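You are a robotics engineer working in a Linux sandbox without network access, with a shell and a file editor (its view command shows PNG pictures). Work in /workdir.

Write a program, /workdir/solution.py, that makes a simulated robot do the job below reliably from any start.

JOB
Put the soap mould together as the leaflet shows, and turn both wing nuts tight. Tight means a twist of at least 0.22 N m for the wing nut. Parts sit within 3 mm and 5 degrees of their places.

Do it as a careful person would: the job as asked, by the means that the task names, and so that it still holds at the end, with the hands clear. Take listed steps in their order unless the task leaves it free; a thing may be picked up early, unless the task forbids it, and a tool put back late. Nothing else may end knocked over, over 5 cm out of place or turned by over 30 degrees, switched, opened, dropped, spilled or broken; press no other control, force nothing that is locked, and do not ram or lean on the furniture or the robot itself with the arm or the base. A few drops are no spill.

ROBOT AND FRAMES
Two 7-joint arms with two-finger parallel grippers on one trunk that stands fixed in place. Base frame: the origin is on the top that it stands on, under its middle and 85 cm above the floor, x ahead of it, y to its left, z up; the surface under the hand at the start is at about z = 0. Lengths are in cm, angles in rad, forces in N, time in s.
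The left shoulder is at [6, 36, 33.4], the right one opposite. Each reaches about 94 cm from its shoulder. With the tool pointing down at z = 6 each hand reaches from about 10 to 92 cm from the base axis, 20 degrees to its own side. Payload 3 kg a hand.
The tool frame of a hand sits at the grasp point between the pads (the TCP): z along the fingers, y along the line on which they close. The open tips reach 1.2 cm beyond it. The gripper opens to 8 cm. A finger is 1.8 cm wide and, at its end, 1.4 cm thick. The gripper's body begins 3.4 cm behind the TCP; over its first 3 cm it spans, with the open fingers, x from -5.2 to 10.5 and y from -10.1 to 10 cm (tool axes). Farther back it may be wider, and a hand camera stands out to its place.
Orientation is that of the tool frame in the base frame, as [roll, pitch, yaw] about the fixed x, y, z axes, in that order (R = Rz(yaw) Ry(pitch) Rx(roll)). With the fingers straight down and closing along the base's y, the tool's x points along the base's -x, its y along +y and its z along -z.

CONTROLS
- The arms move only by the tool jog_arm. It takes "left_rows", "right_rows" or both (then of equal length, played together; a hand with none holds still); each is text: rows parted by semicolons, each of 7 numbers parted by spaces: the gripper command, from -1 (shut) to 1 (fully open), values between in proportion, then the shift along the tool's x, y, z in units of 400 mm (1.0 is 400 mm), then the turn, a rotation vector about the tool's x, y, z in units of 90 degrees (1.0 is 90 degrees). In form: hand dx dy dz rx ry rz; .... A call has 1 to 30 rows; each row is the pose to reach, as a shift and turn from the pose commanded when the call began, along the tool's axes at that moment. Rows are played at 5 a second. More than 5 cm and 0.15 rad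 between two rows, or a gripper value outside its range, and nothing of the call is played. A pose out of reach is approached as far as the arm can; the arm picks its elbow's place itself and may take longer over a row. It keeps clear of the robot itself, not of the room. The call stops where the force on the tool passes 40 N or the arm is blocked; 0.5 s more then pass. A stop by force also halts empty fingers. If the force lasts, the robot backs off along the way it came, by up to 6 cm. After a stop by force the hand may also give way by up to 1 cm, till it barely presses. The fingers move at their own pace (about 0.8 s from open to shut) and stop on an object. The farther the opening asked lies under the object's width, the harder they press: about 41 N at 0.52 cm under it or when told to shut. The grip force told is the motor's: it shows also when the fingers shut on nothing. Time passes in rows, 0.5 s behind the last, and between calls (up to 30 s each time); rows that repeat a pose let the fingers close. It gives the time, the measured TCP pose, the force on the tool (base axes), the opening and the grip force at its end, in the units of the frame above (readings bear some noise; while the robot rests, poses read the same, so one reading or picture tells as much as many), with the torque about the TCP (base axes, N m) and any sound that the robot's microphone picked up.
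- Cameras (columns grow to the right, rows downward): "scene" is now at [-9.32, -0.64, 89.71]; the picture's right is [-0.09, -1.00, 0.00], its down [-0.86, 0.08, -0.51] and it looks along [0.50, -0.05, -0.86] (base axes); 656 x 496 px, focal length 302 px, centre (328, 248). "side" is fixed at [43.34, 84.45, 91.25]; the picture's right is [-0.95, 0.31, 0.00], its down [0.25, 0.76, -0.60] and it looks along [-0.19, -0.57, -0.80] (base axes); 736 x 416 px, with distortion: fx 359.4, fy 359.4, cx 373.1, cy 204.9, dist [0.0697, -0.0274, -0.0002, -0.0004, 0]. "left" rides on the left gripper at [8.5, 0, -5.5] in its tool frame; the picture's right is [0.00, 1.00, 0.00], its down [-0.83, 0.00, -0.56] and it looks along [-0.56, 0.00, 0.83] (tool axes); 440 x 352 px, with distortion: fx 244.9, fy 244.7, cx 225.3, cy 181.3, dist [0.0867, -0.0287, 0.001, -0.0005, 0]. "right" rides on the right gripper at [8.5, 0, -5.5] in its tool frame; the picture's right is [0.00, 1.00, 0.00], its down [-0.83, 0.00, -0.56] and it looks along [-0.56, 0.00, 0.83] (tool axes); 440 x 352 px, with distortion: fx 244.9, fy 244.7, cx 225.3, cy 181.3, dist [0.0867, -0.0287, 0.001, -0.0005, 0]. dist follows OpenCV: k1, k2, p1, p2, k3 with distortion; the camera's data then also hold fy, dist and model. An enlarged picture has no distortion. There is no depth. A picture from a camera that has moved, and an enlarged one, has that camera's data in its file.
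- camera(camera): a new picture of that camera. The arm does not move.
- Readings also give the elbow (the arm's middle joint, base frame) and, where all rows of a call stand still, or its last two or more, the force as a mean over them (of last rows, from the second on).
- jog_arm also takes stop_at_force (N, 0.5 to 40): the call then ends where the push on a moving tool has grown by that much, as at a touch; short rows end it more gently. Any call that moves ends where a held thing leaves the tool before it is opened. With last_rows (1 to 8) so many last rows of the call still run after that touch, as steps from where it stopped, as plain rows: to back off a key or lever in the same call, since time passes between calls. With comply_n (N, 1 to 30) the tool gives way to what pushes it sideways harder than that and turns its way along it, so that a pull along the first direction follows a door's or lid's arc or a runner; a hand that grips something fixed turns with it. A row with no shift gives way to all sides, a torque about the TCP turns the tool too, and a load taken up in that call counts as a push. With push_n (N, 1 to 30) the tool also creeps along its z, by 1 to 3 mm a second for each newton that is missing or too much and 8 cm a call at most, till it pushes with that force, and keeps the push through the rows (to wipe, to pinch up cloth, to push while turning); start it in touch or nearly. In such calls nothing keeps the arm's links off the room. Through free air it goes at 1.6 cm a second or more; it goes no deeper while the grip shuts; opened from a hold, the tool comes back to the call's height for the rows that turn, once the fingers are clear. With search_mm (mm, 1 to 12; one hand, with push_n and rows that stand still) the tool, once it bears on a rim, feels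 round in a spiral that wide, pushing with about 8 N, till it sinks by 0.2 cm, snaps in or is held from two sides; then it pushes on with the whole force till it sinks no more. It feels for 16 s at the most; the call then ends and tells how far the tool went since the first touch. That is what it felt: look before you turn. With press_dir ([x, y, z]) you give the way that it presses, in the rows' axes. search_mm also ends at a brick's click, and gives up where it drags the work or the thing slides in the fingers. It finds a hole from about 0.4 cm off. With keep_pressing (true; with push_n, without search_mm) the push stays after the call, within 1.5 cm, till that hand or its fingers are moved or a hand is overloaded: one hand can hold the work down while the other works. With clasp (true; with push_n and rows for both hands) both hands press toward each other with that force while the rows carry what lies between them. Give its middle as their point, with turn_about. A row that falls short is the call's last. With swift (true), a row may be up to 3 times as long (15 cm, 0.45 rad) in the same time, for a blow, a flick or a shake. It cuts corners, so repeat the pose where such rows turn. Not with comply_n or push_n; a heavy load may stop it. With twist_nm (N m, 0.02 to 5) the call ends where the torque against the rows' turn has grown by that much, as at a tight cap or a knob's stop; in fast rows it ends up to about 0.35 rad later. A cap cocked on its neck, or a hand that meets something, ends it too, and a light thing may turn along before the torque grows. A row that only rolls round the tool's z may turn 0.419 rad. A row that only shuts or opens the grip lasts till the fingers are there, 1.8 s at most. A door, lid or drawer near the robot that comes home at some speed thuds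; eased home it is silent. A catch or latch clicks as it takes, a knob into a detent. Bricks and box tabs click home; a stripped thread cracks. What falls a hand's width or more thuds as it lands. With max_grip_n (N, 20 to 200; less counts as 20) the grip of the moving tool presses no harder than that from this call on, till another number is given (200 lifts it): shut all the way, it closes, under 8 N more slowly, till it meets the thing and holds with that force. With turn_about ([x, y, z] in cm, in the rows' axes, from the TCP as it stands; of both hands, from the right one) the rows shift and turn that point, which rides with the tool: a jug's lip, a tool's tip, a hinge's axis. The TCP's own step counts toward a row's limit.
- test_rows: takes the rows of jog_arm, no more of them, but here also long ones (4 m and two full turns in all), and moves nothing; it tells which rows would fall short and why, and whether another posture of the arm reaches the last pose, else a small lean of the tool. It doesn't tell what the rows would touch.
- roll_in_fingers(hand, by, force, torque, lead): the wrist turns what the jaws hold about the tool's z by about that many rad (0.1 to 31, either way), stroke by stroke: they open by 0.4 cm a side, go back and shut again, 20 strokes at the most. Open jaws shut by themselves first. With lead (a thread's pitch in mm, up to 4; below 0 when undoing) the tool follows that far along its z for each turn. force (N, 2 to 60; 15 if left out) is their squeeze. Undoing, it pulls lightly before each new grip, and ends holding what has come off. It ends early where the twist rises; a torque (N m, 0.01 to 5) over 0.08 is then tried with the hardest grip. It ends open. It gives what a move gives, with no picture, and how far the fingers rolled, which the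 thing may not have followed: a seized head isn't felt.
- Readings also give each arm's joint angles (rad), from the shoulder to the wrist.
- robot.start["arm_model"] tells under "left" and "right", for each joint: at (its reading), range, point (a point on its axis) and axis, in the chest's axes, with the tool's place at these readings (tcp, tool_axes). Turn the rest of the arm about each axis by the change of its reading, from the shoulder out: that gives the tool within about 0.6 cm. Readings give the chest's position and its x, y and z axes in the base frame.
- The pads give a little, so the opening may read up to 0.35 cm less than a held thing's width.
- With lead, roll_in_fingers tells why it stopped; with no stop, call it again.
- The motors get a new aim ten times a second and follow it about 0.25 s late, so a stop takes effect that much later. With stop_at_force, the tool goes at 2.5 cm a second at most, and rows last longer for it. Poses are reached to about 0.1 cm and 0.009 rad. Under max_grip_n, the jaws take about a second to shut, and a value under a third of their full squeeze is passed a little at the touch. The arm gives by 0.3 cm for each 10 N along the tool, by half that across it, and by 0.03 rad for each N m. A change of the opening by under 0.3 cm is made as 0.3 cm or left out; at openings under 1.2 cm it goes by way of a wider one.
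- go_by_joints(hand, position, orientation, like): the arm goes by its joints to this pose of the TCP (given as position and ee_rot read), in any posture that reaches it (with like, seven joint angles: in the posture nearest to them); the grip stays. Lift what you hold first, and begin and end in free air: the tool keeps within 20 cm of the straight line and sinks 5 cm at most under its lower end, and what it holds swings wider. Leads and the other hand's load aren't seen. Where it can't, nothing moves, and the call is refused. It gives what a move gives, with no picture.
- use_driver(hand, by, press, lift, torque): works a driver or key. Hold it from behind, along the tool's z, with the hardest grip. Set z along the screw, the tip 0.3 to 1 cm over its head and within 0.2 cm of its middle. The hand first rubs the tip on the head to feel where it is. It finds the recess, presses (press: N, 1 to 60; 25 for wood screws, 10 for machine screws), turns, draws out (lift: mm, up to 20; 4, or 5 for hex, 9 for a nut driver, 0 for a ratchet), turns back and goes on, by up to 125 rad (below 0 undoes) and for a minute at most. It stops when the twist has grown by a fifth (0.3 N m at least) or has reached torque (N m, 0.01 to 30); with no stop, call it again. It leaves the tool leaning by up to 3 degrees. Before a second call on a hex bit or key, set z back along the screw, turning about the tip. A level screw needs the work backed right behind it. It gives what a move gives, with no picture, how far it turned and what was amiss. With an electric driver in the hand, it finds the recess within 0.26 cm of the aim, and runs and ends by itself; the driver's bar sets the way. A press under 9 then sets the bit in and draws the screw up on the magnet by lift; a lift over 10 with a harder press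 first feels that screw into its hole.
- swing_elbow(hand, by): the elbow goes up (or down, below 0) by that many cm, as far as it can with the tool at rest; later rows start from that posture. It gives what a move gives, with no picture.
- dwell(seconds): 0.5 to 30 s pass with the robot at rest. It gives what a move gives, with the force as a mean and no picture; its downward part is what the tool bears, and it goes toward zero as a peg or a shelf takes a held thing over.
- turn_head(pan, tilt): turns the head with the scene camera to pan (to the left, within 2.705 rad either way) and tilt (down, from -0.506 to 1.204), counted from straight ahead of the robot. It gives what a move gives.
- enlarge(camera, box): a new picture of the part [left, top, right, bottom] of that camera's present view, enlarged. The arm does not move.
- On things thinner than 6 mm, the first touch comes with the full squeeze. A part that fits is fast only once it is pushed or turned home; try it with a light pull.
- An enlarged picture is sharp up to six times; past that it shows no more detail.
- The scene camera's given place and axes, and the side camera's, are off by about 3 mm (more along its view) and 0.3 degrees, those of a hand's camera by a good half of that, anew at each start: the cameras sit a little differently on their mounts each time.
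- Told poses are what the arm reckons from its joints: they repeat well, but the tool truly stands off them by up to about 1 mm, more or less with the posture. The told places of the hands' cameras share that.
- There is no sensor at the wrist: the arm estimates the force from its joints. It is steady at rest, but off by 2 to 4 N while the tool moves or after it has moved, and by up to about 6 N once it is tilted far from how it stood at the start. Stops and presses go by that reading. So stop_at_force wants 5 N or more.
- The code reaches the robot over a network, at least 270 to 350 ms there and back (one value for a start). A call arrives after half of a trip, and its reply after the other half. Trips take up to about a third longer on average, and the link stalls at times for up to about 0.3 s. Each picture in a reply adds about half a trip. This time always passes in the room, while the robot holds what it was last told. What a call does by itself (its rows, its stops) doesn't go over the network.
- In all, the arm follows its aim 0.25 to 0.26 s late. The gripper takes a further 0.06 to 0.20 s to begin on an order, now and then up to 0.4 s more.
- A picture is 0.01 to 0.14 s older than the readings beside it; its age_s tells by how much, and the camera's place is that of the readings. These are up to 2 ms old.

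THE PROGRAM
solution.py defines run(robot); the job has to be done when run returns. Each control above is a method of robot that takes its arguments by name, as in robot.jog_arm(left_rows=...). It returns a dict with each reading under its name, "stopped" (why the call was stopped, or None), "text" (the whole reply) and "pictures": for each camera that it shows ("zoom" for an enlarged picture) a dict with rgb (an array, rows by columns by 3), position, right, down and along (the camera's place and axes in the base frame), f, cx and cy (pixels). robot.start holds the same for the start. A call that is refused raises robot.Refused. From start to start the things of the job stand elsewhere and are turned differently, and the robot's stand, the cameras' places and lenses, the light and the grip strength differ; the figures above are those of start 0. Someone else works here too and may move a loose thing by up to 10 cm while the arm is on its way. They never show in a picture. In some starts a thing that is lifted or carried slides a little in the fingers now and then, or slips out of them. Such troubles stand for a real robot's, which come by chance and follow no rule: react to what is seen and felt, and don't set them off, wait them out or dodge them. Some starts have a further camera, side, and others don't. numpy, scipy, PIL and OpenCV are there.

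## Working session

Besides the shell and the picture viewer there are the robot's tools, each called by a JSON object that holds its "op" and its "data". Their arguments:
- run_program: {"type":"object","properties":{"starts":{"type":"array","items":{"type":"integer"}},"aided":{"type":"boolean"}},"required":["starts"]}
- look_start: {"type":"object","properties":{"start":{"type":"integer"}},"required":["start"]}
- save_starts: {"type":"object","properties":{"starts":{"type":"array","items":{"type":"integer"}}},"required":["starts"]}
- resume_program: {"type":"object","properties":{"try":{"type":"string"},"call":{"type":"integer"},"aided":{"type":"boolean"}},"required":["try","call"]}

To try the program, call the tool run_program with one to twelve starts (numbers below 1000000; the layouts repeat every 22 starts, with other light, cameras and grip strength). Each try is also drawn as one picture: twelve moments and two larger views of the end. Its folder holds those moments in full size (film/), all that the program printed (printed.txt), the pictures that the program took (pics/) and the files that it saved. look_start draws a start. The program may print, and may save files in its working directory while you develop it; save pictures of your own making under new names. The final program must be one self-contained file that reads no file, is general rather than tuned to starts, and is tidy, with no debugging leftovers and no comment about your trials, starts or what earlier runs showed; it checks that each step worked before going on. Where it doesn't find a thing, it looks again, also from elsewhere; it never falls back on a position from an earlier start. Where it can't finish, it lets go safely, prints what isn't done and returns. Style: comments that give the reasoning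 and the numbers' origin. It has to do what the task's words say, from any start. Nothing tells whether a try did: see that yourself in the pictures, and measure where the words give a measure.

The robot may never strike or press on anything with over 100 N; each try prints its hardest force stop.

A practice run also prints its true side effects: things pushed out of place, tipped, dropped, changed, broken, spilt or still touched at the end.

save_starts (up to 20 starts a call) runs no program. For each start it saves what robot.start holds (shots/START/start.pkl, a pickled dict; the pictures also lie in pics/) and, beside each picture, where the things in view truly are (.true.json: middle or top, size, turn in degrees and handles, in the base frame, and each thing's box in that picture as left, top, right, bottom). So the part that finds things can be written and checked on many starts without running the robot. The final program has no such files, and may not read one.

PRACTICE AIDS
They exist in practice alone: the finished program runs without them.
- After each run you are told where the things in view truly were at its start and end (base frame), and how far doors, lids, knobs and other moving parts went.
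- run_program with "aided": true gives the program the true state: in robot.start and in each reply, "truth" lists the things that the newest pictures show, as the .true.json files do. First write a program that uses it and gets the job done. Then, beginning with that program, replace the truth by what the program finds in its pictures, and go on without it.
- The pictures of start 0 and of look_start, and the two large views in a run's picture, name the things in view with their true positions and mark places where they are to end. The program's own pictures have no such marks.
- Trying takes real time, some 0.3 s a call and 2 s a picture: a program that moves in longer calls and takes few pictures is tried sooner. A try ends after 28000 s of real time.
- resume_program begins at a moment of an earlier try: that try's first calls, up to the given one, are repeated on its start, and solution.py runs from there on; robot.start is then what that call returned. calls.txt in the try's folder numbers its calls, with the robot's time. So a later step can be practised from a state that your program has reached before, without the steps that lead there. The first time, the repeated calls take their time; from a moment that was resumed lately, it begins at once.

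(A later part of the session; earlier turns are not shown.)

```bash
cd /workdir; cat dev/src/60_plans.py
```

```text
# ----------------------------------------------------------------------------
# Choosing how to take a part
# ----------------------------------------------------------------------------

# tool: the tool's pose in the part's frame. firm: whether the hold stands the push into a seat.
# under: the side of the part that has to be on the floor as the fingers close, if that matters.
# sure: whether the part stays as it lies when they close, or may turn between them.
Grasp = collections.namedtuple("Grasp", "tool width cost firm under sure", defaults=(0, 0, True, 0 * Z, True))
Plan = collections.namedtuple("Plan", "arm part grasp target cost")
# Costs are in no unit: about 1 for each thing that is a little tight or awkward.
STOPOVER = 2  # the cost of setting a part down and taking it up again
AWKWARD = 9  # a way into the seat that costs more is weighed against a stopover
STEEPEST = 1.8  # a hand leans by 60 degrees at the most


def opening_for(width):
    """4 mm to spare on each side. Under 1.2 cm the jaws would go by way of a wider opening."""
    return max(width + 0.8, 1.25)


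@functools.cache
def grasps(kind):
    """The ways to hold a kind of part."""
    shape, found = SHAPES[kind], []
    (length, thickness, height), all_round = shape.high - shape.low, range(-180, 180, 10)

    def add(point, closing, straight, width, tilts, cost=0.0, pads=((0, 0),), firm=True, under=0 * Z):
        """Fingers along `straight`, or tilted about the line of closing. `point` lies at one of
        `pads`, which are places on the pad: along the tool's x and z."""
        for tilt, side, (aside, ahead) in itertools.product(tilts, (1, -1), pads):
            tool = tool_pose(point, side * closing, carry(turn(closing, tilt * DEG), straight))
            found.append(Grasp(tool @ shift(-aside, 0, -ahead), width, cost + abs(aside) + ahead ** 2, firm, under))

    if kind == "wing nut":
        # The wings' tips give a hold that leaves the hole free, however the nut lies.
        add((0, 0, 1.8), X, -Z, 4.1, all_round,
            pads=list(itertools.product((0, -0.35, 0.35, -0.7, 0.7), (0.15, 0.45, 0.7))))
        # Once it has rolled, the lower tip is 4 mm over the floor. Only level fingers get down to
        # that, and they catch it with the lowest corner of a pad.
        for roll, way in itertools.product((NUT_ROLL, -NUT_ROLL), (1, -1)):
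            level, down = carry(turn(Z, roll), [X, way * Y])
            add(1.87 * Z + 0.4 * down, level, down, 4.05, range(-50, 51, 10), 1,
                [(0, 0.9), (0.45, 0.95), (-0.45, 0.95), (0.66, 0.96), (-0.66, 0.96)], firm=False, under=down)
        # Upside down it stands on its wings' tips, which only the very ends of the pads get down to.
        add((0, 0, 1.8), X, Z, 4.1, range(-50, 51, 10), 1,
            [(0, 1.1), (0.45, 1.1), (-0.45, 1.1), (0.75, 1.1), (-0.75, 1.1)], firm=False)
        # To move it only: across the hub, or with one finger under the hub and one between the wings.
        add((0, 0, 0.6), Y, -Z, 1.6, all_round, 1, [(0, 0.7), (0, 0.95)], firm=False)
        add((0, 0, 0.73), Z, Y, 1.46, all_round, 1, [(0, ahead) for ahead in (0.5, 0.8, 1.05, 1.25, 1.45)], firm=False)
    elif kind == "clamp block":
        for level, (closing, width) in itertools.product((1.1, 2.7, 4.5), ((Y, 2.6), (X, 3.6))):
            add((0, 0, level), closing, -Z, width, all_round, pads=((0, 0), (0, 0.6), (0, 1.1)))
        add((0.65, 0, 4.9), X, -Z, 4.9, all_round, 0.3, pads=((0, 0), (0, 0.4)))
    else:
        # The pads lie between the notches: on a whole tooth, and in the mould within a cell
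        # or, half off the board's end, outside the sides.
        places = (2.1, 6.4) if kind in ("side", "long divider") else (2.7, 3.3, 7.55)
        for place, way in itertools.product(places, (1, -1)):
            cost = 0.15 * place + (place > 7)
            for depth in (0.35, 0.05):
                add((way * place, 0, height - depth), Y, -Z, thickness, range(-45, 46, 15), cost + 0.35 - depth)
            add((way * place, 0, 0.35), Y, Z, thickness, range(-45, 46, 15), cost)
            for face in (1, -1):
                # A flat board is taken by its edges, with the tips short of what it lies on.
                add((way * place, face * (thickness / 2 - 1.3), height / 2), Z, face * Y, height, [0], cost,
                    [(0, ahead) for ahead in (0, 0.3, 0.85) if ahead < thickness - 0.3])
        if kind != "side":
            # Their tops are plain or thin: only an end in the camera's view tells if they slide in the fingers.
            ends = [(length / 2, 0, height), (-length / 2, 0, height)]
            for k, grasp in enumerate(found):
                local = carry(inv(grasp.tool @ CAMERA), ends)
                found[k] = grasp._replace(cost=grasp.cost + 3 * (np.abs(local[:, 1] / local[:, 2]).min() > 0.6))
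    hands = np.array([grasp.tool @ hand_boxes(opening_for(grasp.width)) for grasp in found])
    return [grasp for grasp, room in zip(found, clearance(hands, shape.boxes)) if room > 0.1]


def nips(part):
    """Holds on whatever of a block or a nut the fingers get round, for where its grasps have no room."""
    points = carry(part.pose, np.r_[part.shape.points, part.shape.spots])
    foot, found = np.r_[part.middle[:2], points[:, 2].min()], []
    # The lowest edge of the tips is beside the part's middle, from just off the floor to over a rack's bar.
    places = list(itertools.product(np.arange(-8, 9) * 0.3, [0], (0.1, 0.6, 1.1, 1.6)))
    for heading, tilt in itertools.product(np.arange(48) * 7.5 * DEG, np.arange(-30, 61, 10) * DEG):
        tools = np.array([from_above(point, heading, tilt) for point in foot + carry(turn(Z, heading), places)])
        tools = tools @ shift(0.9 * np.sign(tilt), 0, -1.2)
        x, y, z = ((points - tools[:, None, :3, 3]) @ tools[0, :3, :3]).transpose(2, 0, 1)
        # How far each point lies inside the outline of the pads, at the end of their way down and on it.
        depths = [np.minimum(0.9 - np.abs(x - height * tools[0, 2, 0]), 1.2 - z + height * tools[0, 2, 2])
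                  for height in (0, 0.7, 1.4)]
        (low, high), (inner_low, inner_high) = (
            (np.where(inside, y, 9).min(1), np.where(inside, y, -9).max(1))
            for inside in (np.max(depths, 0) > -0.15, depths[0] > 0.15))
        # A part that widens toward the pads' rim would be squeezed out.
        flare, bite = np.maximum(high - inner_high, inner_low - low), depths[0].max(1)
        for k in np.flatnonzero((flare < 0.45) & (bite > 0.3) & (high - low < 7)):
            found.append(Grasp(inv(part.pose) @ tools[k] @ shift(y=(low[k] + high[k]) / 2), round(high[k] - low[k], 1),
                               8 * flare[k] + 3 * (0.9 - bite[k]), firm=False, sure=False))
    return found


def crowding(obstacles, tools, widths):
    """What it costs to come down to these tool poses with open fingers; inf where the hand would touch."""
    opened = {width: hand_boxes(opening_for(width)) for width in set(widths)}
    hands = np.array(tools)[:, None] @ np.array([opened[width] for width in widths])
    fingers, body = np.full((2, len(hands)), 2.0)
    for height in (0, 1.5, 3, 5):
        free = (fingers > 0.04) & (body > 0.3)
        for room, boxes in ((fingers, hands[free, :6]), (body, hands[free, 6:])):
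            room[free] = np.minimum(room[free], clearance(lifted(boxes, height), obstacles, 2))
    cost = 3 * np.maximum(0, 0.5 - fingers) + np.maximum(0, 1.5 - body)
    return np.where((fingers > 0.04) & (body > 0.3), cost, np.inf)


def slant(tool, where):
    """How far a tool in a part's frame is from pointing down, in units of 35 degrees: the tilt of its camera."""
    return np.arccos(np.clip(-(where[..., 2, :3] * tool[..., :3, 2]).sum(-1), -1, 1)) / (35 * DEG)


def suits(grasp, where):
    """Whether a part at some pose lies as a grasp needs it to, within 14 degrees."""
    return -where[2, :3] @ grasp.under >= 0.97 * grasp.under @ grasp.under


def ways_to_hold(bench, part, where, choice=None):
    """The grasps for which there is room with a part at some pose, the cheapest first, with their costs."""
    choice = [grasp for grasp in (grasps(part.kind) if choice is None else choice)
              if suits(grasp, where) and slant(grasp.tool, where) < 2]
    if not choice:
        return []
    costs = crowding(bench.boxes((part,)), [where @ grasp.tool for grasp in choice], [grasp.width for grasp in choice])
    costs += [grasp.cost + 0.5 * slant(grasp.tool, where) for grasp in choice]
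    return [(costs[k], choice[k]) for k in costs.argsort() if costs[k] < np.inf]


def cheapest(plans):
    return min(filter(None, plans), key=lambda plan: plan.cost, default=None)


def plan_move(arms, part, targets, steepest, choice=None):
    """The easiest way for one arm to take a part to one of `targets`, pairs of cost and pose; or None."""
    bench, ways = arms[0].bench, ways_to_hold(arms[0].bench, part, part.pose, choice)
    if not ways or not targets:
        return None
    obstacles, reaches = bench.boxes((part,)), {}
    tools, poses = np.array([grasp.tool for _, grasp in ways]), np.array([where for _, where in targets])
    slants = slant(tools[:, None], poses)
    # The loose holds on a nut will do to set it on the floor, but not on its stud.
    allowed = (slants < steepest) & np.logical_or.outer([grasp.firm for _, grasp in ways], poses[:, 2, 3] < BASE_TOP)
    costs = np.where(allowed, slants, np.inf) + np.add.outer([way[0] for way in ways], [each[0] for each in targets])
    pairs = np.transpose(np.unravel_index(costs.argsort(axis=None)[:np.isfinite(costs).sum()], costs.shape))
    best, tried = Plan(None, part, None, None, np.inf), 0
    for first in range(0, len(pairs), 300):
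        way, target = pairs[first:first + 300].T
        if costs[way[0], target[0]] > best.cost or tried > 500:
            break
        batch = costs[way, target] + crowding(obstacles, poses[target] @ tools[way], [ways[k][1].width for k in way])
        for k, arm in itertools.product(batch.argsort()[:40], arms):
            grasp, where = ways[way[k]][1], poses[target[k]]
            cost = batch[k] + 0.5 * (arm is not arms[0])  # changing arms takes two long moves
            if cost + 0.3 < best.cost:
                if (arm, way[k]) not in reaches:
                    reaches[arm, way[k]] = arm.approach(part.pose @ grasp.tool)
                joints, strain = reaches[arm, way[k]]
                if cost + strain < best.cost:
                    tried += 1
                    cost += strain + arm.approach(where @ grasp.tool, joints)[1]
                    best = cheapest([best, Plan(arm, part, grasp, where, cost)])
    return best if best.arm else None


def seat_poses(bench, kind, seat):
    """The poses of a part that count as being in its seat."""
    count = {"clamp block": 1, "wing nut": 12}.get(kind, 2)
    return [(0, bench.frame @ seat @ turn(Z, 2 * np.pi * k / count)) for k in range(count)]


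def free_spots(bench, part):
    """Places where a block or a nut has a level floor to itself: between the robot and the base, and in the racks."""
    spots = carry(bench.frame, list(itertools.product((-23, -20, -13, -10, -3.5), range(-27, 25, 6), [0])))
    spots[:, 2] = bench.floor(spots)
    pad = box(*[(-0.45 * part.shape.size, 0.45 * part.shape.size)] * 2, (0.3, 5))
    return [spot for spot in spots if clearance(pose(spot) @ pad[None], bench.boxes((part,))) > 0.1
            and (bench.floor(carry(pose(spot) @ pad, CUBE.corners)) == spot[2]).all()]


@functools.cache
def ways_to_lie(kind):
    """Poses in which to let go of a block or a nut on the floor, what they cost, and which of them each settles in."""
    if kind == "clamp block":
        ways = [(turn(axis, 90 * DEG), 0, 0) for axis in (0 * X, X, -X, -Y)]
    else:
        # Let go up to 30 degrees off upright, a nut rocks onto its foot: it topples only from 43 on.
        ways = [(turn(X, lean * 10 * DEG) @ turn(Z, roll), (lean / 1.8) ** 2, -lean)
                for roll in (0, NUT_ROLL, -NUT_ROLL) for lean in range(-3, 4)]
        # From up to 116 degrees it falls back onto its side. At 123 it rests on its hub's rim and its wings' tips.
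        ways += [(turn(axis, lean * DEG) @ turn(Z, roll), cost, step) for axis in (X, -X) for lean, roll, cost, step in
                 ((90, NUT_ROLL, 0, 0), (90, -NUT_ROLL, 0, 0), (90, 0, 1, -1), (105, 0, 2, -2),
                  (123, 0, 1, 0), (140, 0, 3, -1))]
    poses, costs, steps = map(np.array, zip(*ways))
    poses = poses @ pose(-SHAPES[kind].middle)
    poses[:, 2, 3] -= [carry(where, SHAPES[kind].corners)[:, 2].min() for where in poses]
    return poses, costs, np.arange(len(ways)) + steps


def bearings(tools):
    """The heading, in twelfths of a turn, and the tilt, in tens of degrees, of tools that close level."""
    return (np.round(np.arctan2(-tools[:, 0, 1], tools[:, 1, 1]) / (30 * DEG)).astype(int) % 12,
            np.round(np.arctan2(tools[:, 2, 0], -tools[:, 2, 2]) / (10 * DEG)).astype(int))


@functools.cache
def rough_reach(arm, point, heading, tilt):
    return arm.approach(from_above(point, heading * 30 * DEG, tilt * 10 * DEG))[1]


def stopovers(arms, part, seat):
    """Poses in which to set a block or a nut down, each with the cost of the best way on into the seat.

    The costs are worked out backward from the seat, for hand poses rounded to a lattice.
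    """
    bench, held = arms[0].bench, grasps(part.kind)
    obstacles, spots = bench.boxes((part,)), free_spots(bench, part)
    tools, widths, efforts, firm, *_ = map(np.array, zip(*held))
    lies, lie_costs, settles = ways_to_lie(part.kind)

    def holds(poses, obstacles):
        """Which grasps have room at which of these poses, the tools there, and the costs."""
        placed, slants = poses[:, None] @ tools, slant(tools, poses[:, None])
        which, grasp = np.nonzero((np.abs(placed[..., 2, 1]) < 0.1) & (slants < STEEPEST))
        free = crowding(obstacles, placed[which, grasp], widths[grasp]) < np.inf
        which, grasp = which[free], grasp[free]
        return which, grasp, placed[which, grasp], slants[which, grasp] + efforts[grasp] / 2

    # For each arm and grasp: the cost of finishing with the part in that hand.
    finish = np.full((len(arms), len(held)), np.inf)
    _, grasp, placed, costs = holds(np.array([where for _, where in seat_poses(bench, part.kind, seat)]), obstacles)
    for row, arm in zip(finish, arms):
        point = tuple(placed[:, :3, 3].mean(0).round())
        np.minimum.at(row, grasp, costs + [rough_reach(arm, point, *bearing) for bearing in zip(*bearings(placed))])
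    finish[:, ~firm] = np.inf

    # For each arm, spot, yaw of the part and hold on the floor: the cost of having the hand there.
    lie, grasp, placed, costs = holds(lies, box((-40, 40), (-40, 40), (-9, 0))[None])
    headings, tilts = bearings(placed)
    stances, stance = np.unique(np.c_[tilts, np.ceil(4 * placed[:, 2, 3]) / 4], axis=0, return_inverse=True)
    lattice = list(itertools.product(spots, range(12), stances))
    crowded = crowding(obstacles, [from_above(spot + height * Z, heading * 30 * DEG, tilt * 10 * DEG)
                                   for spot, heading, (tilt, height) in lattice], [2] * len(lattice))
    table = np.array([[cost + rough_reach(arm, tuple(spot + 2 * Z), heading, tilt) if cost < np.inf else cost
                       for cost, (spot, heading, (tilt, _)) in zip(crowded, lattice)] for arm in arms])
    hand = table.reshape(len(arms), len(spots), 12, -1)[:, :, (np.arange(12)[:, None] + headings) % 12, stance] + costs
    unsuited = np.where([suits(held[k], lies[m]) for k, m in zip(grasp, lie)], 0, np.inf)

    # A part that topples in a rack is hard to get at again.
    in_rack = clearance(np.array([pose(spot) @ CUBE.boxes for spot in spots]), bench.frame @ PITS) < 0
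    for _ in range(3):  # to stand it up, to lay it where that can be done, and to tip it if it is upside down
        onward = np.full((len(lies), 12, len(spots)), np.inf)
        np.minimum.at(onward, lie, (hand + unsuited + finish[:, None, None, grasp]).min(0).T)
        onward = onward[settles].T + lie_costs + STOPOVER + 2 * in_rack[:, None, None]
        np.minimum.at(finish.T, grasp, (hand + onward[:, :, lie]).min((1, 2)).T)
    return [(onward[k, yaw, m], pose(spots[k]) @ turn(Z, yaw * 30 * DEG) @ lies[m])
            for k, yaw, m in np.argwhere(onward < np.inf)]


def plan_fit(arms, part, seat):
    """Straight into the seat. With a board the hand leans by under 35 degrees, so its camera sees the way in."""
    return plan_move(arms, part, seat_poses(arms[0].bench, part.kind, seat), 1 if part.is_board else STEEPEST)


def settled(part, where):
    """The pose in which a block or a nut comes to rest when it is let go on the floor."""
    lies, _, settles = ways_to_lie(part.kind)
    lie = (lies[:, 2, :3] @ where[2, :3]).argmax()
    ground = where @ inv(lies[lie])
    return pose(ground[:3, 3]) @ turn(Z, yaw_of(ground)) @ lies[settles[lie]]


def at_rest(bench, part, where):
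    """A measured pose, set right if the part lies on the floor: the pictures are up to 3 mm and 5 degrees off."""
    if part.is_board and abs(where[2, 2]) > 0.9:
        return where  # it stands, and the slots of the racks are 3 mm over the floor
    for ideal in [where] if part.is_board else [settled(part, where), where]:
        laid = bench.laid(part.shape, ideal)
        if np.less(gap(laid, where), (0.35, 6 * DEG)).all():
            return laid
    return where


def with_carry(part, targets):
    """Adds the cost of the way to each target: a part is better not carried far."""
    return [(cost + 0.03 * np.linalg.norm(where[:3, 3] - part.middle), where) for cost, where in targets]


def plan_detour(arms, part, seat):
    """To a place from which a block or a nut goes on better, and not to one where it has been. Or None."""
    targets, unwanted = stopovers(arms, part, seat), part.visited + [part.pose]
    for _ in range(8):
        targets = [(cost, where) for cost, where in targets
                   if all(np.greater(gap(where, each), (3, 0.4)).any() for each in unwanted)]
        plan = plan_move(arms, part, with_carry(part, targets), STEEPEST)
        if plan is None:
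            return None
        # The lattice is rough: make sure of the move after this one.
        promised = next(cost for cost, where in targets if np.array_equal(where, plan.target))
        now, part.pose = part.pose, settled(part, plan.target)
        onward = plan_move(arms, part, seat_poses(arms[0].bench, part.kind, seat)
                           + [target for target in targets if target[0] < promised - STOPOVER], STEEPEST)
        part.pose = now
        if onward and onward.cost < promised + 3:
            return plan
        unwanted = [plan.target]
    return None


def plan_rescue(arms, part, seat):
    """To nip a block or a nut anyhow, and set it down in the open with the same side up. Or None."""
    bench, lie = arms[0].bench, settled(part, part.pose)
    in_reach = (nip for _, nip in ways_to_hold(bench, part, part.pose, nips(part))[:2000]
                if any(arm.approach(part.pose @ nip.tool)[1] < np.inf for arm in arms))
    targets = [(cost, bench.laid(part.shape, where @ inv(lie) @ part.pose))
               for cost, where in stopovers(arms, part, seat) if where[2, :3] @ lie[2, :3] > 0.999]
    return plan_move(arms, part, with_carry(part, targets), STEEPEST, list(itertools.islice(in_reach, 80)))


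def handiness(arms, part, where):
    """From 0 to 1: how well hands get at a part that is left on the floor at some pose."""
    bench, poses = arms[0].bench, [where]
    if part.kind == "wing nut" and abs(where[2, 2]) < 0.7:  # on its side, it may roll either way
        level = tool_pose(carry(where, part.shape.middle), Z, where[:3, 2] * (1, 1, 0))
        poses = [level @ turn(Z, roll) @ pose(-part.shape.middle) for roll in (NUT_ROLL, -NUT_ROLL)]
    counts = []
    for where in (bench.laid(part.shape, each) for each in poses):
        tools = np.reshape([where @ grasp.tool for _, grasp in ways_to_hold(bench, part, where)], (-1, 4, 4))
        stances = {(tuple(tool[:3, 3].round()), *bearing) for tool, *bearing in zip(tools, *bearings(tools))}
        ways = {stance[1:] for stance in stances if any(rough_reach(arm, *stance) < 4 for arm in arms)}
        counts.append(min(len(ways), 4))
    return np.sqrt(counts).mean() / 2


def ways_to_catch(arms, part):
    """Plans, as yet without a target, to get the fingers' tips onto a part, or astride a nut's hub."""
    spots = carry(part.pose, part.shape.spots)
    aside = np.linalg.norm((spots - part.middle)[:, :2], axis=1)
    # Fingers flat on a part hold it no better than the board does; a wedged hub, 2 cm across its corners, is safer.
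    holds = [(np.r_[part.middle[:2], spots[aside < aside.min() + 1, 2].max()], 0, 5)]
    holds += [(carry(part.pose, 0.6 * Z), 2, 0)] if part.kind == "wing nut" else []
    # The raised wing of a lying nut gives way by 6 mm.
    obstacles, plans = np.concatenate([arms[0].bench.boxes((part,)), lifted(part.boxes, -0.6)]), []
    for point, width, effort in holds:
        # The lower edge of the tips is 3 mm over the point. Astride, they close across the hub to within 33 degrees.
        tools = np.array([from_above(point + 0.3 * Z, heading * 30 * DEG, tilt * 10 * DEG) @ shift(tilt / 5, 0, -1.2)
                          for heading in range(12) for tilt in range(-4, 5)])
        tools = tools[np.abs(tools[:, :3, 1] @ part.pose[:3, 2]) < 0.55] if width else tools
        costs = crowding(obstacles, tools, [width] * len(tools)) + effort + np.abs(bearings(tools)[1]) / 2
        found = [Plan(arm, part, Grasp(inv(part.pose) @ tool, width), None, cost + arm.approach(tool)[1])
                 for tool, cost in zip(tools, costs) if cost < np.inf for arm in arms]
        plans += sorted((plan for plan in found if plan.cost < np.inf), key=lambda plan: plan.cost)[:16]
    return plans


def plan_drag(arms, part):
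    """For a part that no grasp gets at: how to catch it, and where to draw it, out into the open. Or None."""
    bench, corners, starts, plans = arms[0].bench, carry(part.pose, part.shape.corners), ways_to_catch(arms, part), []
    if not starts:
        return None
    obstacles, bottom = bench.boxes((part,)), corners[:, 2].min()
    tools = np.array([part.pose @ start.grasp.tool for start in starts])
    stances = list(zip(*bearings(tools)))

    def room(move):
        """How far the moved part is from the things that rise above what it lies on."""
        rising = obstacles[:, 2, 3] + np.abs(obstacles[:, 2, :3]).sum(1) > bottom + move[2] + 0.3
        return clearance(pose(move) @ part.boxes, obstacles[rising], 1.5)

    for length, bearing in itertools.product((3, 6, 10), np.arange(12) * 30 * DEG):
        move = carry(turn(Z, bearing), length * X)
        if min(room(share * move) for share in spread(length, 0.7)) < min(room(0 * move), 0.2) - 0.05:
            continue
        crowded = np.max([crowding(obstacles, pose(share * move) @ tools, [start.grasp.width for start in starts])
                          for share in (*spread(length, 2.5), 1)], 0)
        move[2] = min(0, bench.floor(corners + move).min() - bottom)
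        target, end = pose(move) @ part.pose, tuple((part.middle + move + Z).round())
        plan = cheapest(start._replace(target=target, cost=start.cost + more + rough_reach(start.arm, end, *stance))
                        for start, stance, more in zip(starts, stances, crowded) if more < np.inf)
        if plan and plan.cost < np.inf:
            # Best is where it can be taken; next best, on toward the open ground beside the racks.
            to_go = min(np.linalg.norm(carry(bench.frame, (-15, y, 0)) - part.middle - move) for y in (-19, 19))
            been = sum(gap(target, each)[0] < 2 for each in part.visited)
            plans.append(plan._replace(cost=plan.cost + 0.1 * length + 0.3 * to_go + 3 * been
                                       - 2 * room(move) - 12 * handiness(arms, part, target)))
    return cheapest(plans)


def meetings(giver, given, taken):
    """Poses in the air for a part that two hands hold by these grasps, each wrist on its own side."""
    wrists = np.array([carry(grasp.tool, -20 * Z) for grasp in (given, taken)])
    middle = (given.tool[:3, 3] + taken.tool[:3, 3]) / 2
    leftward = unit(wrists[0] - wrists[1]) * np.sign(giver.chain.shoulder[1])
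    upward = np.cross(np.cross(leftward, wrists.mean(0) - middle + (0.1, 0.2, 0.3)), leftward)
    return [shift(x, 0, z) @ turn(Z, yaw * DEG) @ turn(Y, lean * DEG) @ inv(tool_pose(middle, leftward, upward))
            for lean, (x, z), yaw in itertools.product((0, -30), ((33, 26), (38, 36)), (0, 25, -25))]


def plan_handover(arms, part, seat):
    """Two plans for a board or a block: one arm holds it out, the other takes it on into the seat. Or None."""
    bench = arms[0].bench

    def within_reach(arm, where):
        ways = ((cost + arm.approach(where @ grasp.tool)[1], grasp) for cost, grasp in ways_to_hold(bench, part, where))
        return [Plan(arm, part, grasp, where, cost)
                for cost, grasp in itertools.islice((way for way in ways if way[0] < np.inf), 30)]

    pairs = [pair for giver, taker in (arms, arms[::-1]) for pair in itertools.product(
        within_reach(giver, part.pose),
        [plan for _, where in seat_poses(bench, part.kind, seat) for plan in within_reach(taker, where)])]
    for give, receive in sorted(pairs, key=lambda pair: pair[0].cost + pair[1].cost):
        # Each hand comes or goes along its fingers, and the robot keeps 2 cm between them.
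        hands = [plan.grasp.tool @ np.array([shift(z=-back) for back in (0, 3, 6)])[:, None]
                 @ hand_boxes(opening_for(plan.grasp.width) + 1) for plan in (give, receive)]
        if min(clearance(hands[0], hands[1][0]).min(), clearance(hands[1], hands[0][0]).min()) < 2.2:
            continue
        for meeting in meetings(give.arm, give.grasp, receive.grasp):
            arms_there, strain = [], 0
            for plan, hand in zip((give, receive), hands):
                tool = meeting @ plan.grasp.tool
                joints, cost = plan.arm.posture(tool, None, tool @ shift(z=-6))
                strain += cost + 9 * (clearance(meeting @ hand, bench.boxes((part,))).min() < 2)
                if strain > 2:
                    break
                arms_there.append(np.concatenate([plan.arm.chain.limbs(joints)[0], meeting @ hand[0]]))
            else:
                if clearance(*arms_there) > 2.2:
                    return give._replace(target=meeting), receive
    return None


def plan_aside(arms, part, seat):
    """Out of the way: a board into its rack, anything else onto the floor. One plan, the two of a handover, or None."""
    if not part.is_board:
        plan = plan_detour(arms, part, seat) or plan_rescue(arms, part, seat)
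        return plan and [plan]
    bench = arms[0].bench
    others = np.concatenate([other.boxes for other in bench.parts if other is not part])
    slots = [slot for kind, slot in SLOTS
             if kind == part.kind and clearance(bench.frame @ slot @ part.shape.boxes, others) > 0.3]
    if plan := cheapest(plan_fit(arms, part, slot) for slot in slots):
        return [plan]
    return next(filter(None, (plan_handover(arms, part, slot) for slot in slots)), None)
```

```bash
cd /workdir; cat dev/src/35_search.py; cat dev/src/25_bench.py; cat dev/mk.py; cat dev/x_drop.py; cat dev/g20.py
```

```text
# ----------------------------------------------------------------------------
# Searching a picture for a shape
# ----------------------------------------------------------------------------

def directions(count):
    """Unit vectors spread evenly over the sphere (a golden spiral)."""
    z, angle = 1 - (2 * np.arange(count) + 1) / count, np.arange(count) * np.pi * (3 - np.sqrt(5))
    return np.c_[np.sqrt(1 - z * z) * np.cos(angle), np.sqrt(1 - z * z) * np.sin(angle), z]


VIEWS = directions(300)


@functools.cache
def templates(shape):
    """For each of VIEWS, points that show from there: 24 on edges that run lengthwise,
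    24 on the other edges and 16 on faces."""
    def some(which, count):
        return np.flatnonzero(which)[np.linspace(0, which.sum() - 1, count).astype(int)]

    edges, spots = [], []
    for eye in shape.middle + 40 * VIEWS:
        facing = (shape.faces * (eye - shape.points)[:, None]).sum(2) > 0
        shown = (~shape.smooth | (facing[:, 0] != facing[:, 1])) & ~shape.hides(shape.points, eye)
        lengthwise = np.abs(shape.ways[:, 0]) > 0.8
        edges.append(np.r_[some(shown & lengthwise, 24), some(shown & ~lengthwise, 24)])
        spots.append(some(~shape.hides(shape.spots, eye), 16))
    return np.array(edges), np.array(spots)


class Sweep:
    """A picture made ready for sliding one shape over it."""

    def __init__(self, picture, kind, point, reach, bench):
        self.picture, self.shape = picture, SHAPES.get(kind, BASE)
        # Coarse enough to forgive the steps between turns: 50 px for a nut, 115 for a side.
        self.shrink = min(1, (30 / self.shape.size + 4) / picture.scale(point))

        def shrunk(layer):
            return cv2.resize(layer, None, fx=self.shrink, fy=self.shrink, interpolation=cv2.INTER_AREA)

        rgb = shrunk(picture.rgb)
        likeness = shrunk(picture.likeness(kind, picture.rgb)) if kind in HUES else np.ones(rgb.shape[:2])
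        # Parts that are known already account for the edges where they show, unless the colour sought lies before them.
        unknown = np.ones(rgb.shape[:2])
        for known in {part.kind for part in bench.parts}:
            area = np.zeros(picture.rgb.shape[:2], np.float32)
            for each in itertools.chain(*(part.boxes for part in bench.parts if part.kind == known)):
                cv2.fillConvexPoly(area, cv2.convexHull(np.int32(picture.project(carry(each, CUBE.corners)).round())), 1)
            before = cv2.dilate(np.maximum(0, likeness - shrunk(picture.likeness(known, picture.rgb))), np.ones((5, 5)))
            unknown = np.minimum(unknown, 1 - 0.8 * shrunk(area) * (1 - before))
        # For 8 directions, how clear an edge lies across each within a pixel of every place.
        dx, dy = (cv2.Sobel(rgb, cv2.CV_32F, *order) / 4 for order in ((1, 0), (0, 1)))
        slopes = np.array([np.linalg.norm(np.cos(angle) * dx + np.sin(angle) * dy, axis=2)
                           for angle in np.arange(8) * np.pi / 8]) / (cv2.blur(rgb.mean(2), (5, 5)) + 25)
        slopes = np.maximum(0, slopes - 1.5 * np.roll(slopes, 4, 0) - 0.03)
        layers = [cv2.GaussianBlur(cv2.dilate(slope / (slope + 0.08), np.ones((3, 3))), (0, 0), 0.8)
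                  for slope in slopes]
        self.half = int(reach * self.shrink * picture.scale(point)) + 1
        self.width = 2 * self.half + 1
        layers = np.uint8(255 * np.array(layers + [likeness]) * cv2.erode(unknown, np.ones((3, 3))))
        layers = np.pad(layers, [(0, 0)] + [(self.width,) * 2] * 2)
        self.windows = np.lib.stride_tricks.sliding_window_view(layers, (self.width,) * 2, (1, 2))

    def slide(self, turns, point):
        """For each turn, the best score within reach of a point, and the ray to the shape's middle there."""
        picture, shape = self.picture, self.shape
        if len(turns) > 500:  # in lots, to spare memory
            return tuple(map(np.concatenate, zip(self.slide(turns[:500], point), self.slide(turns[500:], point))))

        def pixels(points):
            turned = point + (points - shape.middle) @ turns.transpose(0, 2, 1)
            return (picture.project(turned) + 0.5) * self.shrink - 0.5

        def means(layers, places):
            corners = places.round().astype(int) + self.width - self.half
            columns, rows = np.clip(corners, 0, np.array(self.windows.shape[2:0:-1]) - 1).T
            total = sum(self.windows[index].astype(np.uint16) for index in zip(layers.T, rows, columns))
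            return total / (255 * len(rows))

        edges, spots = (each[((picture.eye - point) @ turns @ VIEWS.T).argmax(1)] for each in templates(shape))
        places = pixels(shape.points[edges])
        along = pixels(shape.points[edges] + 0.01 * shape.ways[edges]) - places
        layers = (np.arctan2(along[..., 1], along[..., 0]) * 8 / np.pi + 4).round().astype(int) % 8
        # Long straight lines are everywhere: the ends and notches have to show as well.
        outline = np.sqrt(means(layers[:, :24], places[:, :24]) * means(layers[:, 24:], places[:, 24:]))
        colour = means(np.full(spots.shape, 8), pixels(shape.spots[spots]))
        scores = (outline * (0.3 + 0.7 * np.sqrt(colour))).reshape(len(turns), -1)
        moves = np.c_[np.divmod(scores.argmax(1), self.width)][:, ::-1] - self.half
        return scores.max(1), picture.rays(picture.project(point) + moves / self.shrink)


def turns_of(kind, ups):
    """The ways for a part to lie with one of `ups`, in its own frame, upward.

    The yaws lie so close that none of its points is over 0.4 cm off the nearest.
    """
    if kind != "clamp block":
        ups = ups[ups[:, 1] >= 0]  # the others look the same after half a turn
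    count = 72 if SHAPES[kind].size > 10 else 24
    level = Rotation.from_euler("zy", np.c_[-np.arctan2(ups[:, 1], ups[:, 0]), -np.arccos(ups[:, 2])]).as_matrix()
    yaws = Rotation.from_euler("z", np.arange(count)[:, None] * 2 * np.pi / count).as_matrix()
    return (yaws[:, None] @ level).reshape(-1, 3, 3)


def likely_turns(kind, resting):
    """The turns in which a part rests on a level top, or else those in which it may lean as well."""
    ups = np.r_[np.eye(3), -np.eye(3)] if resting else np.r_[np.eye(3), -np.eye(3), directions(200)]
    return turns_of(kind, ups[np.abs(ups[:, 0]) < 0.6] if SHAPES[kind].size > 10 else ups)


def sightings(kind, picture, bench):
    """Poses in which a wide picture may show a part that is not yet known, and their scores, the best first."""
    shape, turns = SHAPES[kind], likely_turns(kind, resting=True)
    rises = -((shape.corners - shape.middle) @ turns[:, 2].T).min(0)
    sweep = Sweep(picture, kind, np.array([30, 0, 2]), 3.5, bench)
    tops = np.concatenate([bench.frame @ [BOARD, BASE.boxes[0]]]
                          + [part.boxes for part in bench.parts if part.seat is not None])
    solids = np.concatenate([bench.stand, bench.frame @ SURROUNDINGS, tops] + [part.boxes for part in bench.parts])
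    found = []
    for x, y in itertools.product(np.arange(6, 60, 6), np.arange(-54, 55, 6)):
        # It may lie on the table, on the board or on what stands of the mould.
        below = tops[clearance(tops[:, None], box((x - 3, x + 3), (y - 3, y + 3), (0, 9))[None]) < 0]
        for floor in {0, *np.round(below[:, 2, 3] + np.abs(below[:, 2, :3]).sum(1), 1)}:
            point = np.array([x, y, floor + 1.2])
            if picture.shows(picture.project(point)):
                scores, rays = sweep.slide(turns, point)
                best = scores.argmax()
                middle = picture.eye + rays[best] * (floor + rises[best] - picture.eye[2]) / rays[best, 2]
                where = pose(middle, turns[best]) @ pose(-shape.middle)
                if clearance(where @ shape.boxes, solids) > -1:
                    found.append((scores[best], where, middle))
    found.sort(key=lambda each: -each[0])
    found = [(score, where) for k, (score, where, middle) in enumerate(found)
             if all(np.linalg.norm((middle - better)[:2]) > 2 for _, _, better in found[:k])]
    fits = [(score, *verify(kind, where, [picture], bench.hiders())) for score, where in found[:10]]
    return sorted(((where, np.sqrt(score * support)) for score, where, support in fits), key=lambda fit: -fit[1])


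def colour_support(kind, where, pictures, hiders):
    """How much the faces of a part that would show there have its colour (0 to 1)."""
    spots = carry(where, SHAPES[kind].spots)
    likeness = np.concatenate([picture.likeness(kind, picture.colours(picture.project(
        spots[picture.sees(spots, [(SHAPES[kind], where), *hiders])]))) for picture in pictures])
    return likeness.sum() / max(len(likeness), 5)


def cross_support(shape, where, pictures, hiders):
    """How well the edges show that run across a board's length: its ends and its notches (0 to 1)."""
    support = []
    for picture in pictures:
        points, across = picture.edges_of(shape, where, hiders)
        along = unit(picture.project(carry(where, points + 0.01 * X)) - picture.project(carry(where, points)))
        support += list(edge_support(shape, where, picture, hiders)[np.abs((along * across).sum(1)) > 0.5])
    return sum(support) / max(len(support), 10)


def verify(kind, guess, pictures, hiders, slack=(0.4, 0.4, 0.4, 0.1, 0.1, 0.1), reach=0.5, axes=np.eye(3)):
    """Fits a part to the pictures from a guess; tells how well its edges and colour agree, if it has room there."""
    where, support = fit_pose(SHAPES[kind], guess, pictures, slack, hiders, reach, axes)
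    if kind in ("side", "end"):
        # The base and its cleats are of much the same wood, with long edges like theirs, but have no notches.
        support = min(support, 0.2 + cross_support(SHAPES[kind], where, pictures, hiders))
    spots = carry(lifted(where, 0.2), SHAPES[kind].spots)  # a fit may sink that far into what the part rests on
    buried = sum(shape.holds(carry(inv(place), spots)).mean() for shape, place in hiders)
    return where, support * min(1, 0.4 + 2 * colour_support(kind, where, pictures, hiders)) * (buried < 0.25)


def locate(kind, pictures, turns, point, bench):
    """For each turn, where near a point a part's middle best fits pictures from different sides, and a score."""
    shape = SHAPES[kind]
    scores, rays = map(np.array, zip(*[Sweep(picture, kind, point, 2.5, bench).slide(turns, point)
                                       for picture in pictures]))
    # The middle lies where the rays of the pictures come nearest to each other.
    square = np.eye(3) - rays[..., :, None] * rays[..., None, :]
    eyes = np.array([picture.eye for picture in pictures])[:, None, :, None]
    middles = np.linalg.solve(square.sum(0) + 0.01 * np.eye(3), (square @ eyes).sum(0) + 0.01 * point[:, None])
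    sunk = -((shape.corners - shape.middle) @ turns[:, 2].T).min(0) - middles[:, 2, 0]
    apart = np.linalg.norm(square @ (middles - eyes), axis=(2, 3)).max(0)
    return middles[:, :, 0], turns, scores.mean(0) - 0.1 * (apart + np.maximum(0, sunk))


def recognise(part, pictures, bench):
    """The pose near its last known one in which a part best fits close pictures, and how well."""
    kind, shape, hiders = part.kind, part.shape, bench.hiders()
    # A board that falls on the mould tips off it, and ends up lower and to one side of where it struck.
    lower = part.middle - 3 * Z
    points = [point for point in (lower, *around(lower, 3)) if point[2] > -1.5] if part.is_board else [part.middle]
    middles, turns, scores = map(np.concatenate, zip(*[
        locate(kind, pictures, likely_turns(kind, resting=False), point, bench) for point in points]))

    def fit_from(centred):
        return verify(kind, centred @ pose(-shape.middle), pictures, hiders)

    def evidence(fit):
        """Counts the edges that show: seen from above, a board's plain edge would pass for its notched one."""
        return (fit[1] - 0.35) * sum(len(picture.edges_of(shape, fit[0], hiders)[0]) for picture in pictures) ** 0.7

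    fits = [verify(kind, part.pose, pictures, hiders)]
    for _ in range(8):
        best = scores.argmax()
        fits.append(fit_from(pose(middles[best], turns[best])))
        scores[(turns * turns[best]).sum((1, 2)) > 1 + 2 * np.cos(12 * DEG)] = -1
    # Its long edges fit as well where it is a little off along them, or the other way up.
    for moves in ((shift(0.5), shift(-0.5)), (turn(X, np.pi), turn(Y, np.pi))):
        best = max(fits, key=evidence)[0] @ pose(shape.middle)
        fits += [fit_from(best @ move) for move in moves]
    return max(fits, key=evidence)


def find_base(picture):
    """The mould's frame as one picture from high above tells it, and how well that fits."""
    turns = Rotation.from_euler("z", np.arange(-45, 46, 3)[:, None] * DEG).as_matrix()
    point = picture.eye * (1, 1, 0) + BASE.middle
    scores, rays = Sweep(picture, "base", point, 22, Bench()).slide(turns, point)
    ray = rays[scores.argmax()]
    guess = pose(picture.eye + ray * (point - picture.eye)[2] / ray[2], turns[scores.argmax()]) @ pose(-BASE.middle)
    return fit_pose(BASE, guess, [picture], (1, 1, 0.05, 0.001, 0.001, 0.05), reach=1)


def wood_hue(picture, frame):
    """The hue of the base's top, between its grooves."""
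    spots = list(itertools.product((-7.2, -3, 3, 7.2), range(-10, 11, 2), [BASE_TOP]))
    return np.median(hue(picture.colours(picture.project(carry(frame, spots)))), 0)


def fit_base(guess, pictures, hiders):
    """The mould's frame, and the camera's mount, from pictures taken with the hand turned differently."""
    def frame(values):
        return guess @ shift(*values[:3]) @ turn(Z, values[3])

    def seen_from(values):
        shifts = values[10:].reshape(-1, 3)
        return [shift(*moved) @ inv(picture.told @ from_step(values[4:10])) @ frame(values)
                for picture, moved in zip(pictures, shifts)]

    # The board lies flat on the table. The mount may be 2 mm and 0.2 degrees off, the arm 0.5 mm.
    slack = [1, 1, 0.05, 0.02] + [0.25] * 3 + [0.004] * 3 + [0.04] * (3 * len(pictures))
    values = fit_edges(BASE, pictures, seen_from, slack, hiders, reach=0.7)
    return frame(values), from_step(values[4:10])


# ----------------------------------------------------------------------------
# What takes up room
# ----------------------------------------------------------------------------

# In the frame of the mould: the board that the base is cleated to, and the bars of its two racks.
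BOARD = box((-16.7, 9.8), (-30.2, 27.8), (0, BOARD_TOP))
FIXTURE = np.array(
    [BOARD, box((-9.1, 9.1), (-9.2, 9.2), (0, 2.3)), box((-4.8, 4.8), (-14.5, 14.5), (0, 2.3))]
    + [box((x - 0.7, x + 0.7), (16.2, 27.2), (0, 2.4)) for x in (-9.95, 3.05)]
    + [box((x - 0.7, x + 0.7), (-29.8, -15.2), (0, 2.4)) for x in (-4.6, 1.7)])
# The slots of the racks, where the boards are kept standing.
SLOTS = [(kind, shift(x, y, 1.2)) for x, slots in (
    (-3.42, [("side", 17.73), ("long divider", 21.66), ("side", 25.58)]),
    (-1.44, [("end", -16.89), ("end", -20.19), ("cross divider", -23.11), ("cross divider", -25.81),
             ("cross divider", -28.52)])) for kind, y in slots]
# What stands round the board, each with about 0.5 cm to spare.
SURROUNDINGS = np.array([
    box((-4.8, 7.5), (-47, -35.6), (0, 17.1)), box((-3.1, 5.7), (-47, -36.6), (0, 21.7)),  # flaker
    box((-12.5, -4), (-45, -39.4), (0, 16)), box((-7, -4), (-45, -37.5), (0, 5.5)),  # its crank and its drawer
    box((-5, 7.5), (-47, -34.5), (0, 0.8)),  # its foot
    shift(0.4) @ turn(Y, 27 * DEG) @ box((0, 15), (28, 75), (0, 31.5)), box((13.5, 40), (28, 75), (0, 32)),  # leaflet
    box((13, 22), (13.5, 21.7), (0, 24.5)), box((10.9, 13), (14.5, 19.5), (14.5, 24.5)),  # spray bottle and its nozzle
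    box((18.5, 40), (-8, 28), (0, 26.5)),  # pressure sprayer
    box((11.8, 16.5), (-22, -10), (0, 5.6)),  # batteries
    box((19, 40), (-47, 28), (0, 8)), box((-25, 1), (38, 75), (0, 8)),  # trays and other small things
    box((30, 40), (-90, 90), (0, 70))])  # wall
# The air over the mould's cells and over the racks. What slips from the fingers there may fall out of their reach.
PITS = np.array([box((-6, 6), (-8.5, 8.5), (0, 99)),
                 box((-4, 40), (-60, -16.7), (0, 99)), box((-9.2, 40), (17.7, 60), (0, 99))])
# In the robot's frame: the table, and the foot, the plate and the tube of the mast.
STAND = np.array([box((-20, 80), (-100, 100), (-9, 0)), *post(0, 0, 5.4, 8), box((-14, 7.8), (-3.2, 3.2), (8, 11.5)),
                  shift(z=10) @ turn(Y, -12 * DEG) @ box((-8, 3.5), (-3.5, 3.5), (0, 90))])
OPEN_AIR = np.array([30.0, 0, 30])  # between the arms and over the board: room to turn the hand

# The hand in the tool's frame: body, cable box, camera and its stalk, wrist.
CAMERA = pose((8.5, 0, -5.5), unit(np.array([(0, 1, 0), (-0.83, 0, -0.56), (-0.56, 0, 0.83)])).T)
HAND = [box((-2.3, 2.3), (-10.3, 10.3), (-11, -3.3)), box((-5.5, -2), (-2.1, 2.1), (-8.3, -4)),
        CAMERA @ box((-2.2, 2.2), (-1.75, 1.75), (-2.5, 0.4)), box((2, 8), (-1.5, 1.5), (-10.5, -6.5)),
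        box((-3, 3), (-9.5, 9.5), (-17, -11)), box((-5, 5), (-5, 5), (-29, -11))]
# A finger, from its pad outward. Behind the pad its back slopes out by 0.75 cm for each cm.
FINGER = np.array([box((-0.9, 0.9), (0, 1.4), (-2, 1.2)), box((-1.1, 1.1), (0, 2.7), (-3.3, -2)),
                   pose((0, 1.3, -1.2), [(1, 0, 0), (0, 0.7, -0.6), (0, 0, 0.8)])])


def hand_boxes(opening):
    """The six boxes of the fingers, then those of the rest of the hand."""
    finger = shift(y=opening / 2) @ FINGER
    return np.concatenate([finger, turn(Z, np.pi) @ finger, HAND])


@functools.cache
def assembly(seats):
    """The base with boards in their seats as one shape. Each seat is a kind and six numbers."""
    return Shape(BASE.prisms + [carry(from_step(np.array(seat)), each) for kind, *seat in seats
                                for each in SHAPES[kind].prisms], 0.6)


class Part:
    """One part of the kit and where it was last known to be."""

    def __init__(self, kind, where):
        self.kind, self.shape, self.pose = kind, SHAPES[kind], where
        self.is_board = self.shape.size > 10
        self.visited = []  # the poses it has been taken from
        self.seat = None  # its place in the mould, once it is there
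        self.tight = False

    @property
    def boxes(self):
        return self.pose @ self.shape.boxes

    @property
    def middle(self):
        return carry(self.pose, self.shape.middle)


class Bench:
    """The mould's frame and the parts found so far."""

    def __init__(self):
        self.frame = None
        self.parts = []
        self.stand = STAND

    def boxes(self, without=()):
        if self.frame is None:
            # Until the base is found, keep above everything that could stand on the table.
            return np.concatenate([self.stand, [box((10, 80), (-75, 75), (0, 27))]])
        return np.concatenate([self.stand, self.frame @ np.concatenate([FIXTURE, SURROUNDINGS, BASE.boxes])]
                              + [part.boxes for part in self.parts if part not in without])

    def hiders(self, without=()):
        return [(BASE, self.frame)] + [(part.shape, part.pose) for part in self.parts if part not in without]

    def seated(self):
        return [part for part in self.parts if part.seat is not None]

    def uppermost(self):
        """The seated parts that can be lifted straight out: no nut, and none that another lies over."""
        def covered(part):
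            return any(other.shape.hides(carry(inv(other.seat) @ part.seat, part.shape.points), 1e4 * Z).any()
                       for other in self.seated() if other is not part)

        return [part for part in self.seated() if part.kind != "wing nut" and not covered(part)]

    def floor(self, points):
        """Height of the board or the table at some points."""
        inside = np.abs(carry(np.linalg.inv(self.frame @ BOARD), points)[..., :2]).max(-1) < 1
        return np.where(inside, BOARD_TOP, 0.0)

    def laid(self, shape, where):
        """A pose, raised or lowered till a thing of that shape touches the floor."""
        corners = carry(where, shape.corners)
        return lifted(where, (self.floor(corners) - corners[:, 2]).max())


"""mk.py [run_folder call]... [extra.py]: builds solution.py with the trace (and states to resume from)"""
import sys,glob,pickle,base64
src=''.join(open(f).read() for f in sorted(glob.glob('/workdir/dev/src/*.py')))
open('/workdir/dev/lib.py','w').write(src)
tr=open('/workdir/dev/trace.py').read().replace('#HOOKS',open('/workdir/dev/hooks.py').read())
a=sys.argv[1:]; out=[]
if len(a)%2: tr=tr.replace('_run = run',open(a.pop()).read()+'\n_run = run')
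for run,n in zip(a[::2],map(int,a[1::2])):
    d=pickle.load(open(f'/workdir/runs/{run}/tape.pkl','rb')); k=d['resume'][0] if d['resume'] else 0; t=0
    for name,_,r in d['tape'][1:]:
        if k>=n: break
        if isinstance(r,dict): k+=1; t=r.get('t',t)
    out.append((n,base64.b64encode(d['states'][n]),t))
if out: tr=tr.replace('RESUMES = []',f'RESUMES = {out!r}')
open('/workdir/solution.py','w').write(src+tr)
_put0 = put_in; _DROPS = {}
def put_in(arm, target):
    part, bench = arm.held, arm.bench
    if not _DROPS:
        rng = _DROPS['rng'] = np.random.default_rng(int(abs(bench.frame[0, 3]) * 1e4))
        _DROPS.update({'long divider': 0, ['end', 'cross divider', 'clamp block'][rng.integers(3)]: int(rng.integers(2)), 'wing nut': int(rng.integers(2))})
    rng = _DROPS['rng']
    if _DROPS.get(part.kind) == sum(p.kind == part.kind for p in bench.seated()):
        del _DROPS[part.kind]
        for _ in range(30):
            if part.is_board:
                x, y, yaw = rng.uniform(-3.5, 3.5), rng.uniform(-3, 3), rng.uniform(-1, 1) * (25 if part.kind == 'long divider' else 90)
            else:
                x, y, yaw = rng.choice([-2.7, 2.7]) + rng.uniform(-.5, .5), rng.choice([-2.1, 2.1, 6.3, -6.3]), rng.uniform(-40, 40)
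            where = pose(carry(bench.frame, (x, y, 7.5))) @ turn(Z, yaw * DEG) @ pose(axes=target[:3, :3])
            try: arm.hover(where @ inv(arm.hold), 1); break
            except Setback as e:
                if 'left the tool' in str(e): raise
        log('DROP', part.kind, _p(arm.pose @ arm.hold)); print('DROP', part.kind, _p(arm.pose @ arm.hold))
        arm.grip(arm.width + 1.5); check_grip(arm)
    return _put0(arm, target)
"""old against new Sweep on recorded recognise calls"""
from g9 import *
old=dict(vars(lib)); src=open('/tmp/35_old.py').read(); exec(src[src.index('class Sweep'):src.index('def turns_of')],old); OLD,NEW=old['Sweep'],lib.Sweep
mode=sys.argv[1]; rng=np.random.default_rng(5); res=collections.defaultdict(list)
def judge(sh,w,w2,s2,board):
    ok=np.linalg.norm(carry(w2,sh.middle)-carry(w,sh.middle))<.5 and abs(w2[:3,2]@w[:3,2])>(.98 if board else .9)
    return '+' if ok and s2>.48 and w2[:3,2]@w[:3,2]>0 else 'f' if ok and s2>.48 else 'X' if s2>.48 else '.'
def cases():
    if mode=='boards':
        yield from [c for c in load() if c[7]>.6 and c[0]!='037_start93']
    else:
        for r in sorted(glob.glob('/workdir/runs/04*/tape.pkl')):
            for f in fits(r.split('/')[-2]):
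                if f.name=='recognise' and f.f[2][0] in ('wing nut','clamp block') and f.f[4][1]>.55 and (f.n>60 or rng.random()<.15):
                    a=f.a; yield r,f.n,a[0],a[1],a[2],a[3],*f.r
t=collections.Counter()
for run,n,kind,pp,pt,b,w,s in cases():
    sh=SHAPES[kind]; mid=carry(w,sh.middle); off=np.r_[rng.normal(0,2.2,2),rng.uniform(0,4.5)] if mode=='boards' else rng.normal(0,.7,3)
    g=pose(mid+off)@turn(Z,rng.uniform(0,6))@pose(-sh.middle)
    for tag,S in (('old',OLD),('new',NEW)):
        lib.Sweep=S; t0=time.time(); w2,s2=recognise(Part(kind,g),pp,b); t[tag]+=time.time()-t0; res[tag].append(judge(sh,w,w2,s2,mode=='boards'))
for k,v in res.items(): print(f'{k:5}',''.join(v),dict(collections.Counter(v)),round(t[k]))
```

```bash
cd /workdir; cat dev/lg; P="." W=190 dev/lg 064_start230 | grep -n -i -E "DROP|Setback|put_in|work_in|check_seat" | head -80
```

```text
#!/bin/bash
# lg RUN [from [to]] : the main events of a run
awk -v a=${2:-0} -v b=${3:-99999} '($1>=a && $1<=b) || $1!~/^[0-9]+$/' /workdir/runs/$1/log.txt | grep -E "${P:-INSPECT|SETBACK|take |drag [lr]|hand_over|set_down|put_back|recognise ->|tighten|torque|Error|REFUSED|File}" | grep -v "^ *[0-9]* *[0-9.]* *\. jog.*twist" | sed 's/wing nut/nut/g; s/  */ /g' | cut -c1-${W:-190}
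50: 48 90.0 put_in [ 5.8 -0. 2.1] r[ 0. 0. -90.]
79: 60 106.7 check_seat 
87: 62 108.6 check_seat -> ok 0.3s
98: 70 123.2 put_in [-5.8 0. 2.1] r[ 0. 0. 90.]
127: 82 139.7 check_seat 
135: 84 142.5 check_seat -> ok 0.3s
148: 94 161.9 DROP long divider [-1.4 2.67 9.46] r[ -0.1 -0. 108.8]
150: 95 163.3 recover SETBACK the long divider is not in the fingers
166: 108 186.3 put_in [ 0. -0. 2.1] r[ 0. 0. 90.]
194: 119 204.2 check_seat 
202: 121 206.3 check_seat -> ok 0.3s
217: 133 230.7 recover SETBACK the end is not in the fingers
234: 147 262.7 put_in [0. 8.9 2.7] r[ 0. 0. 180.]
262: 158 282.4 check_seat 
267: 159 282.4 check_seat -> ok 0.1s
279: 168 301.5 put_in [ 0. -8.9 2.7] r[0. 0. 0.]
307: 179 317.7 check_seat 
312: 180 317.7 check_seat -> ok 0.1s
323: 188 331.9 put_in [ 0. -0. 2.7] r[0. 0. 0.]
351: 199 348.2 check_seat 
356: 200 348.2 check_seat -> ok 0.1s
371: 212 373.5 DROP cross divider [ 2.95 -0.56 9.5 ] r[ 0. -0.1 83.5]
373: 213 374.9 recover SETBACK the cross divider is not in the fingers
417: 262 461.8 put_in [-0. 4.25 2.7 ] r[0. 0. 0.]
489: 291 548.6 check_seat 
494: 292 548.6 check_seat -> ok 0.2s
553: 357 680.8 recover SETBACK no cross divider is to be seen
573: 376 723.4 recover SETBACK the cross divider is no longer where it was
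602: 404 783.8 put_in [ 0. -4.25 2.7 ] r[ 0. 0. 180.]
671: 430 860.9 recover SETBACK the cross divider stops 57 mm over its seat
698: 452 910.0 put_in [ 0. -4.25 2.7 ] r[ 0. 0. 180.]
767: 478 986.0 recover SETBACK the cross divider stops 57 mm over its seat
803: 510 1052.0 recover SETBACK the cross divider is no longer where it was
861: 574 1178.4 recover SETBACK no cross divider is to be seen
883: 594 1223.0 recover SETBACK the cross divider is no longer where it was
910: 620 1281.0 recover SETBACK the cross divider is no longer where it was
936: 645 1336.7 recover SETBACK the cross divider is no longer where it was
949: 655 1358.5 recover SETBACK the cross divider is no longer where it was
```

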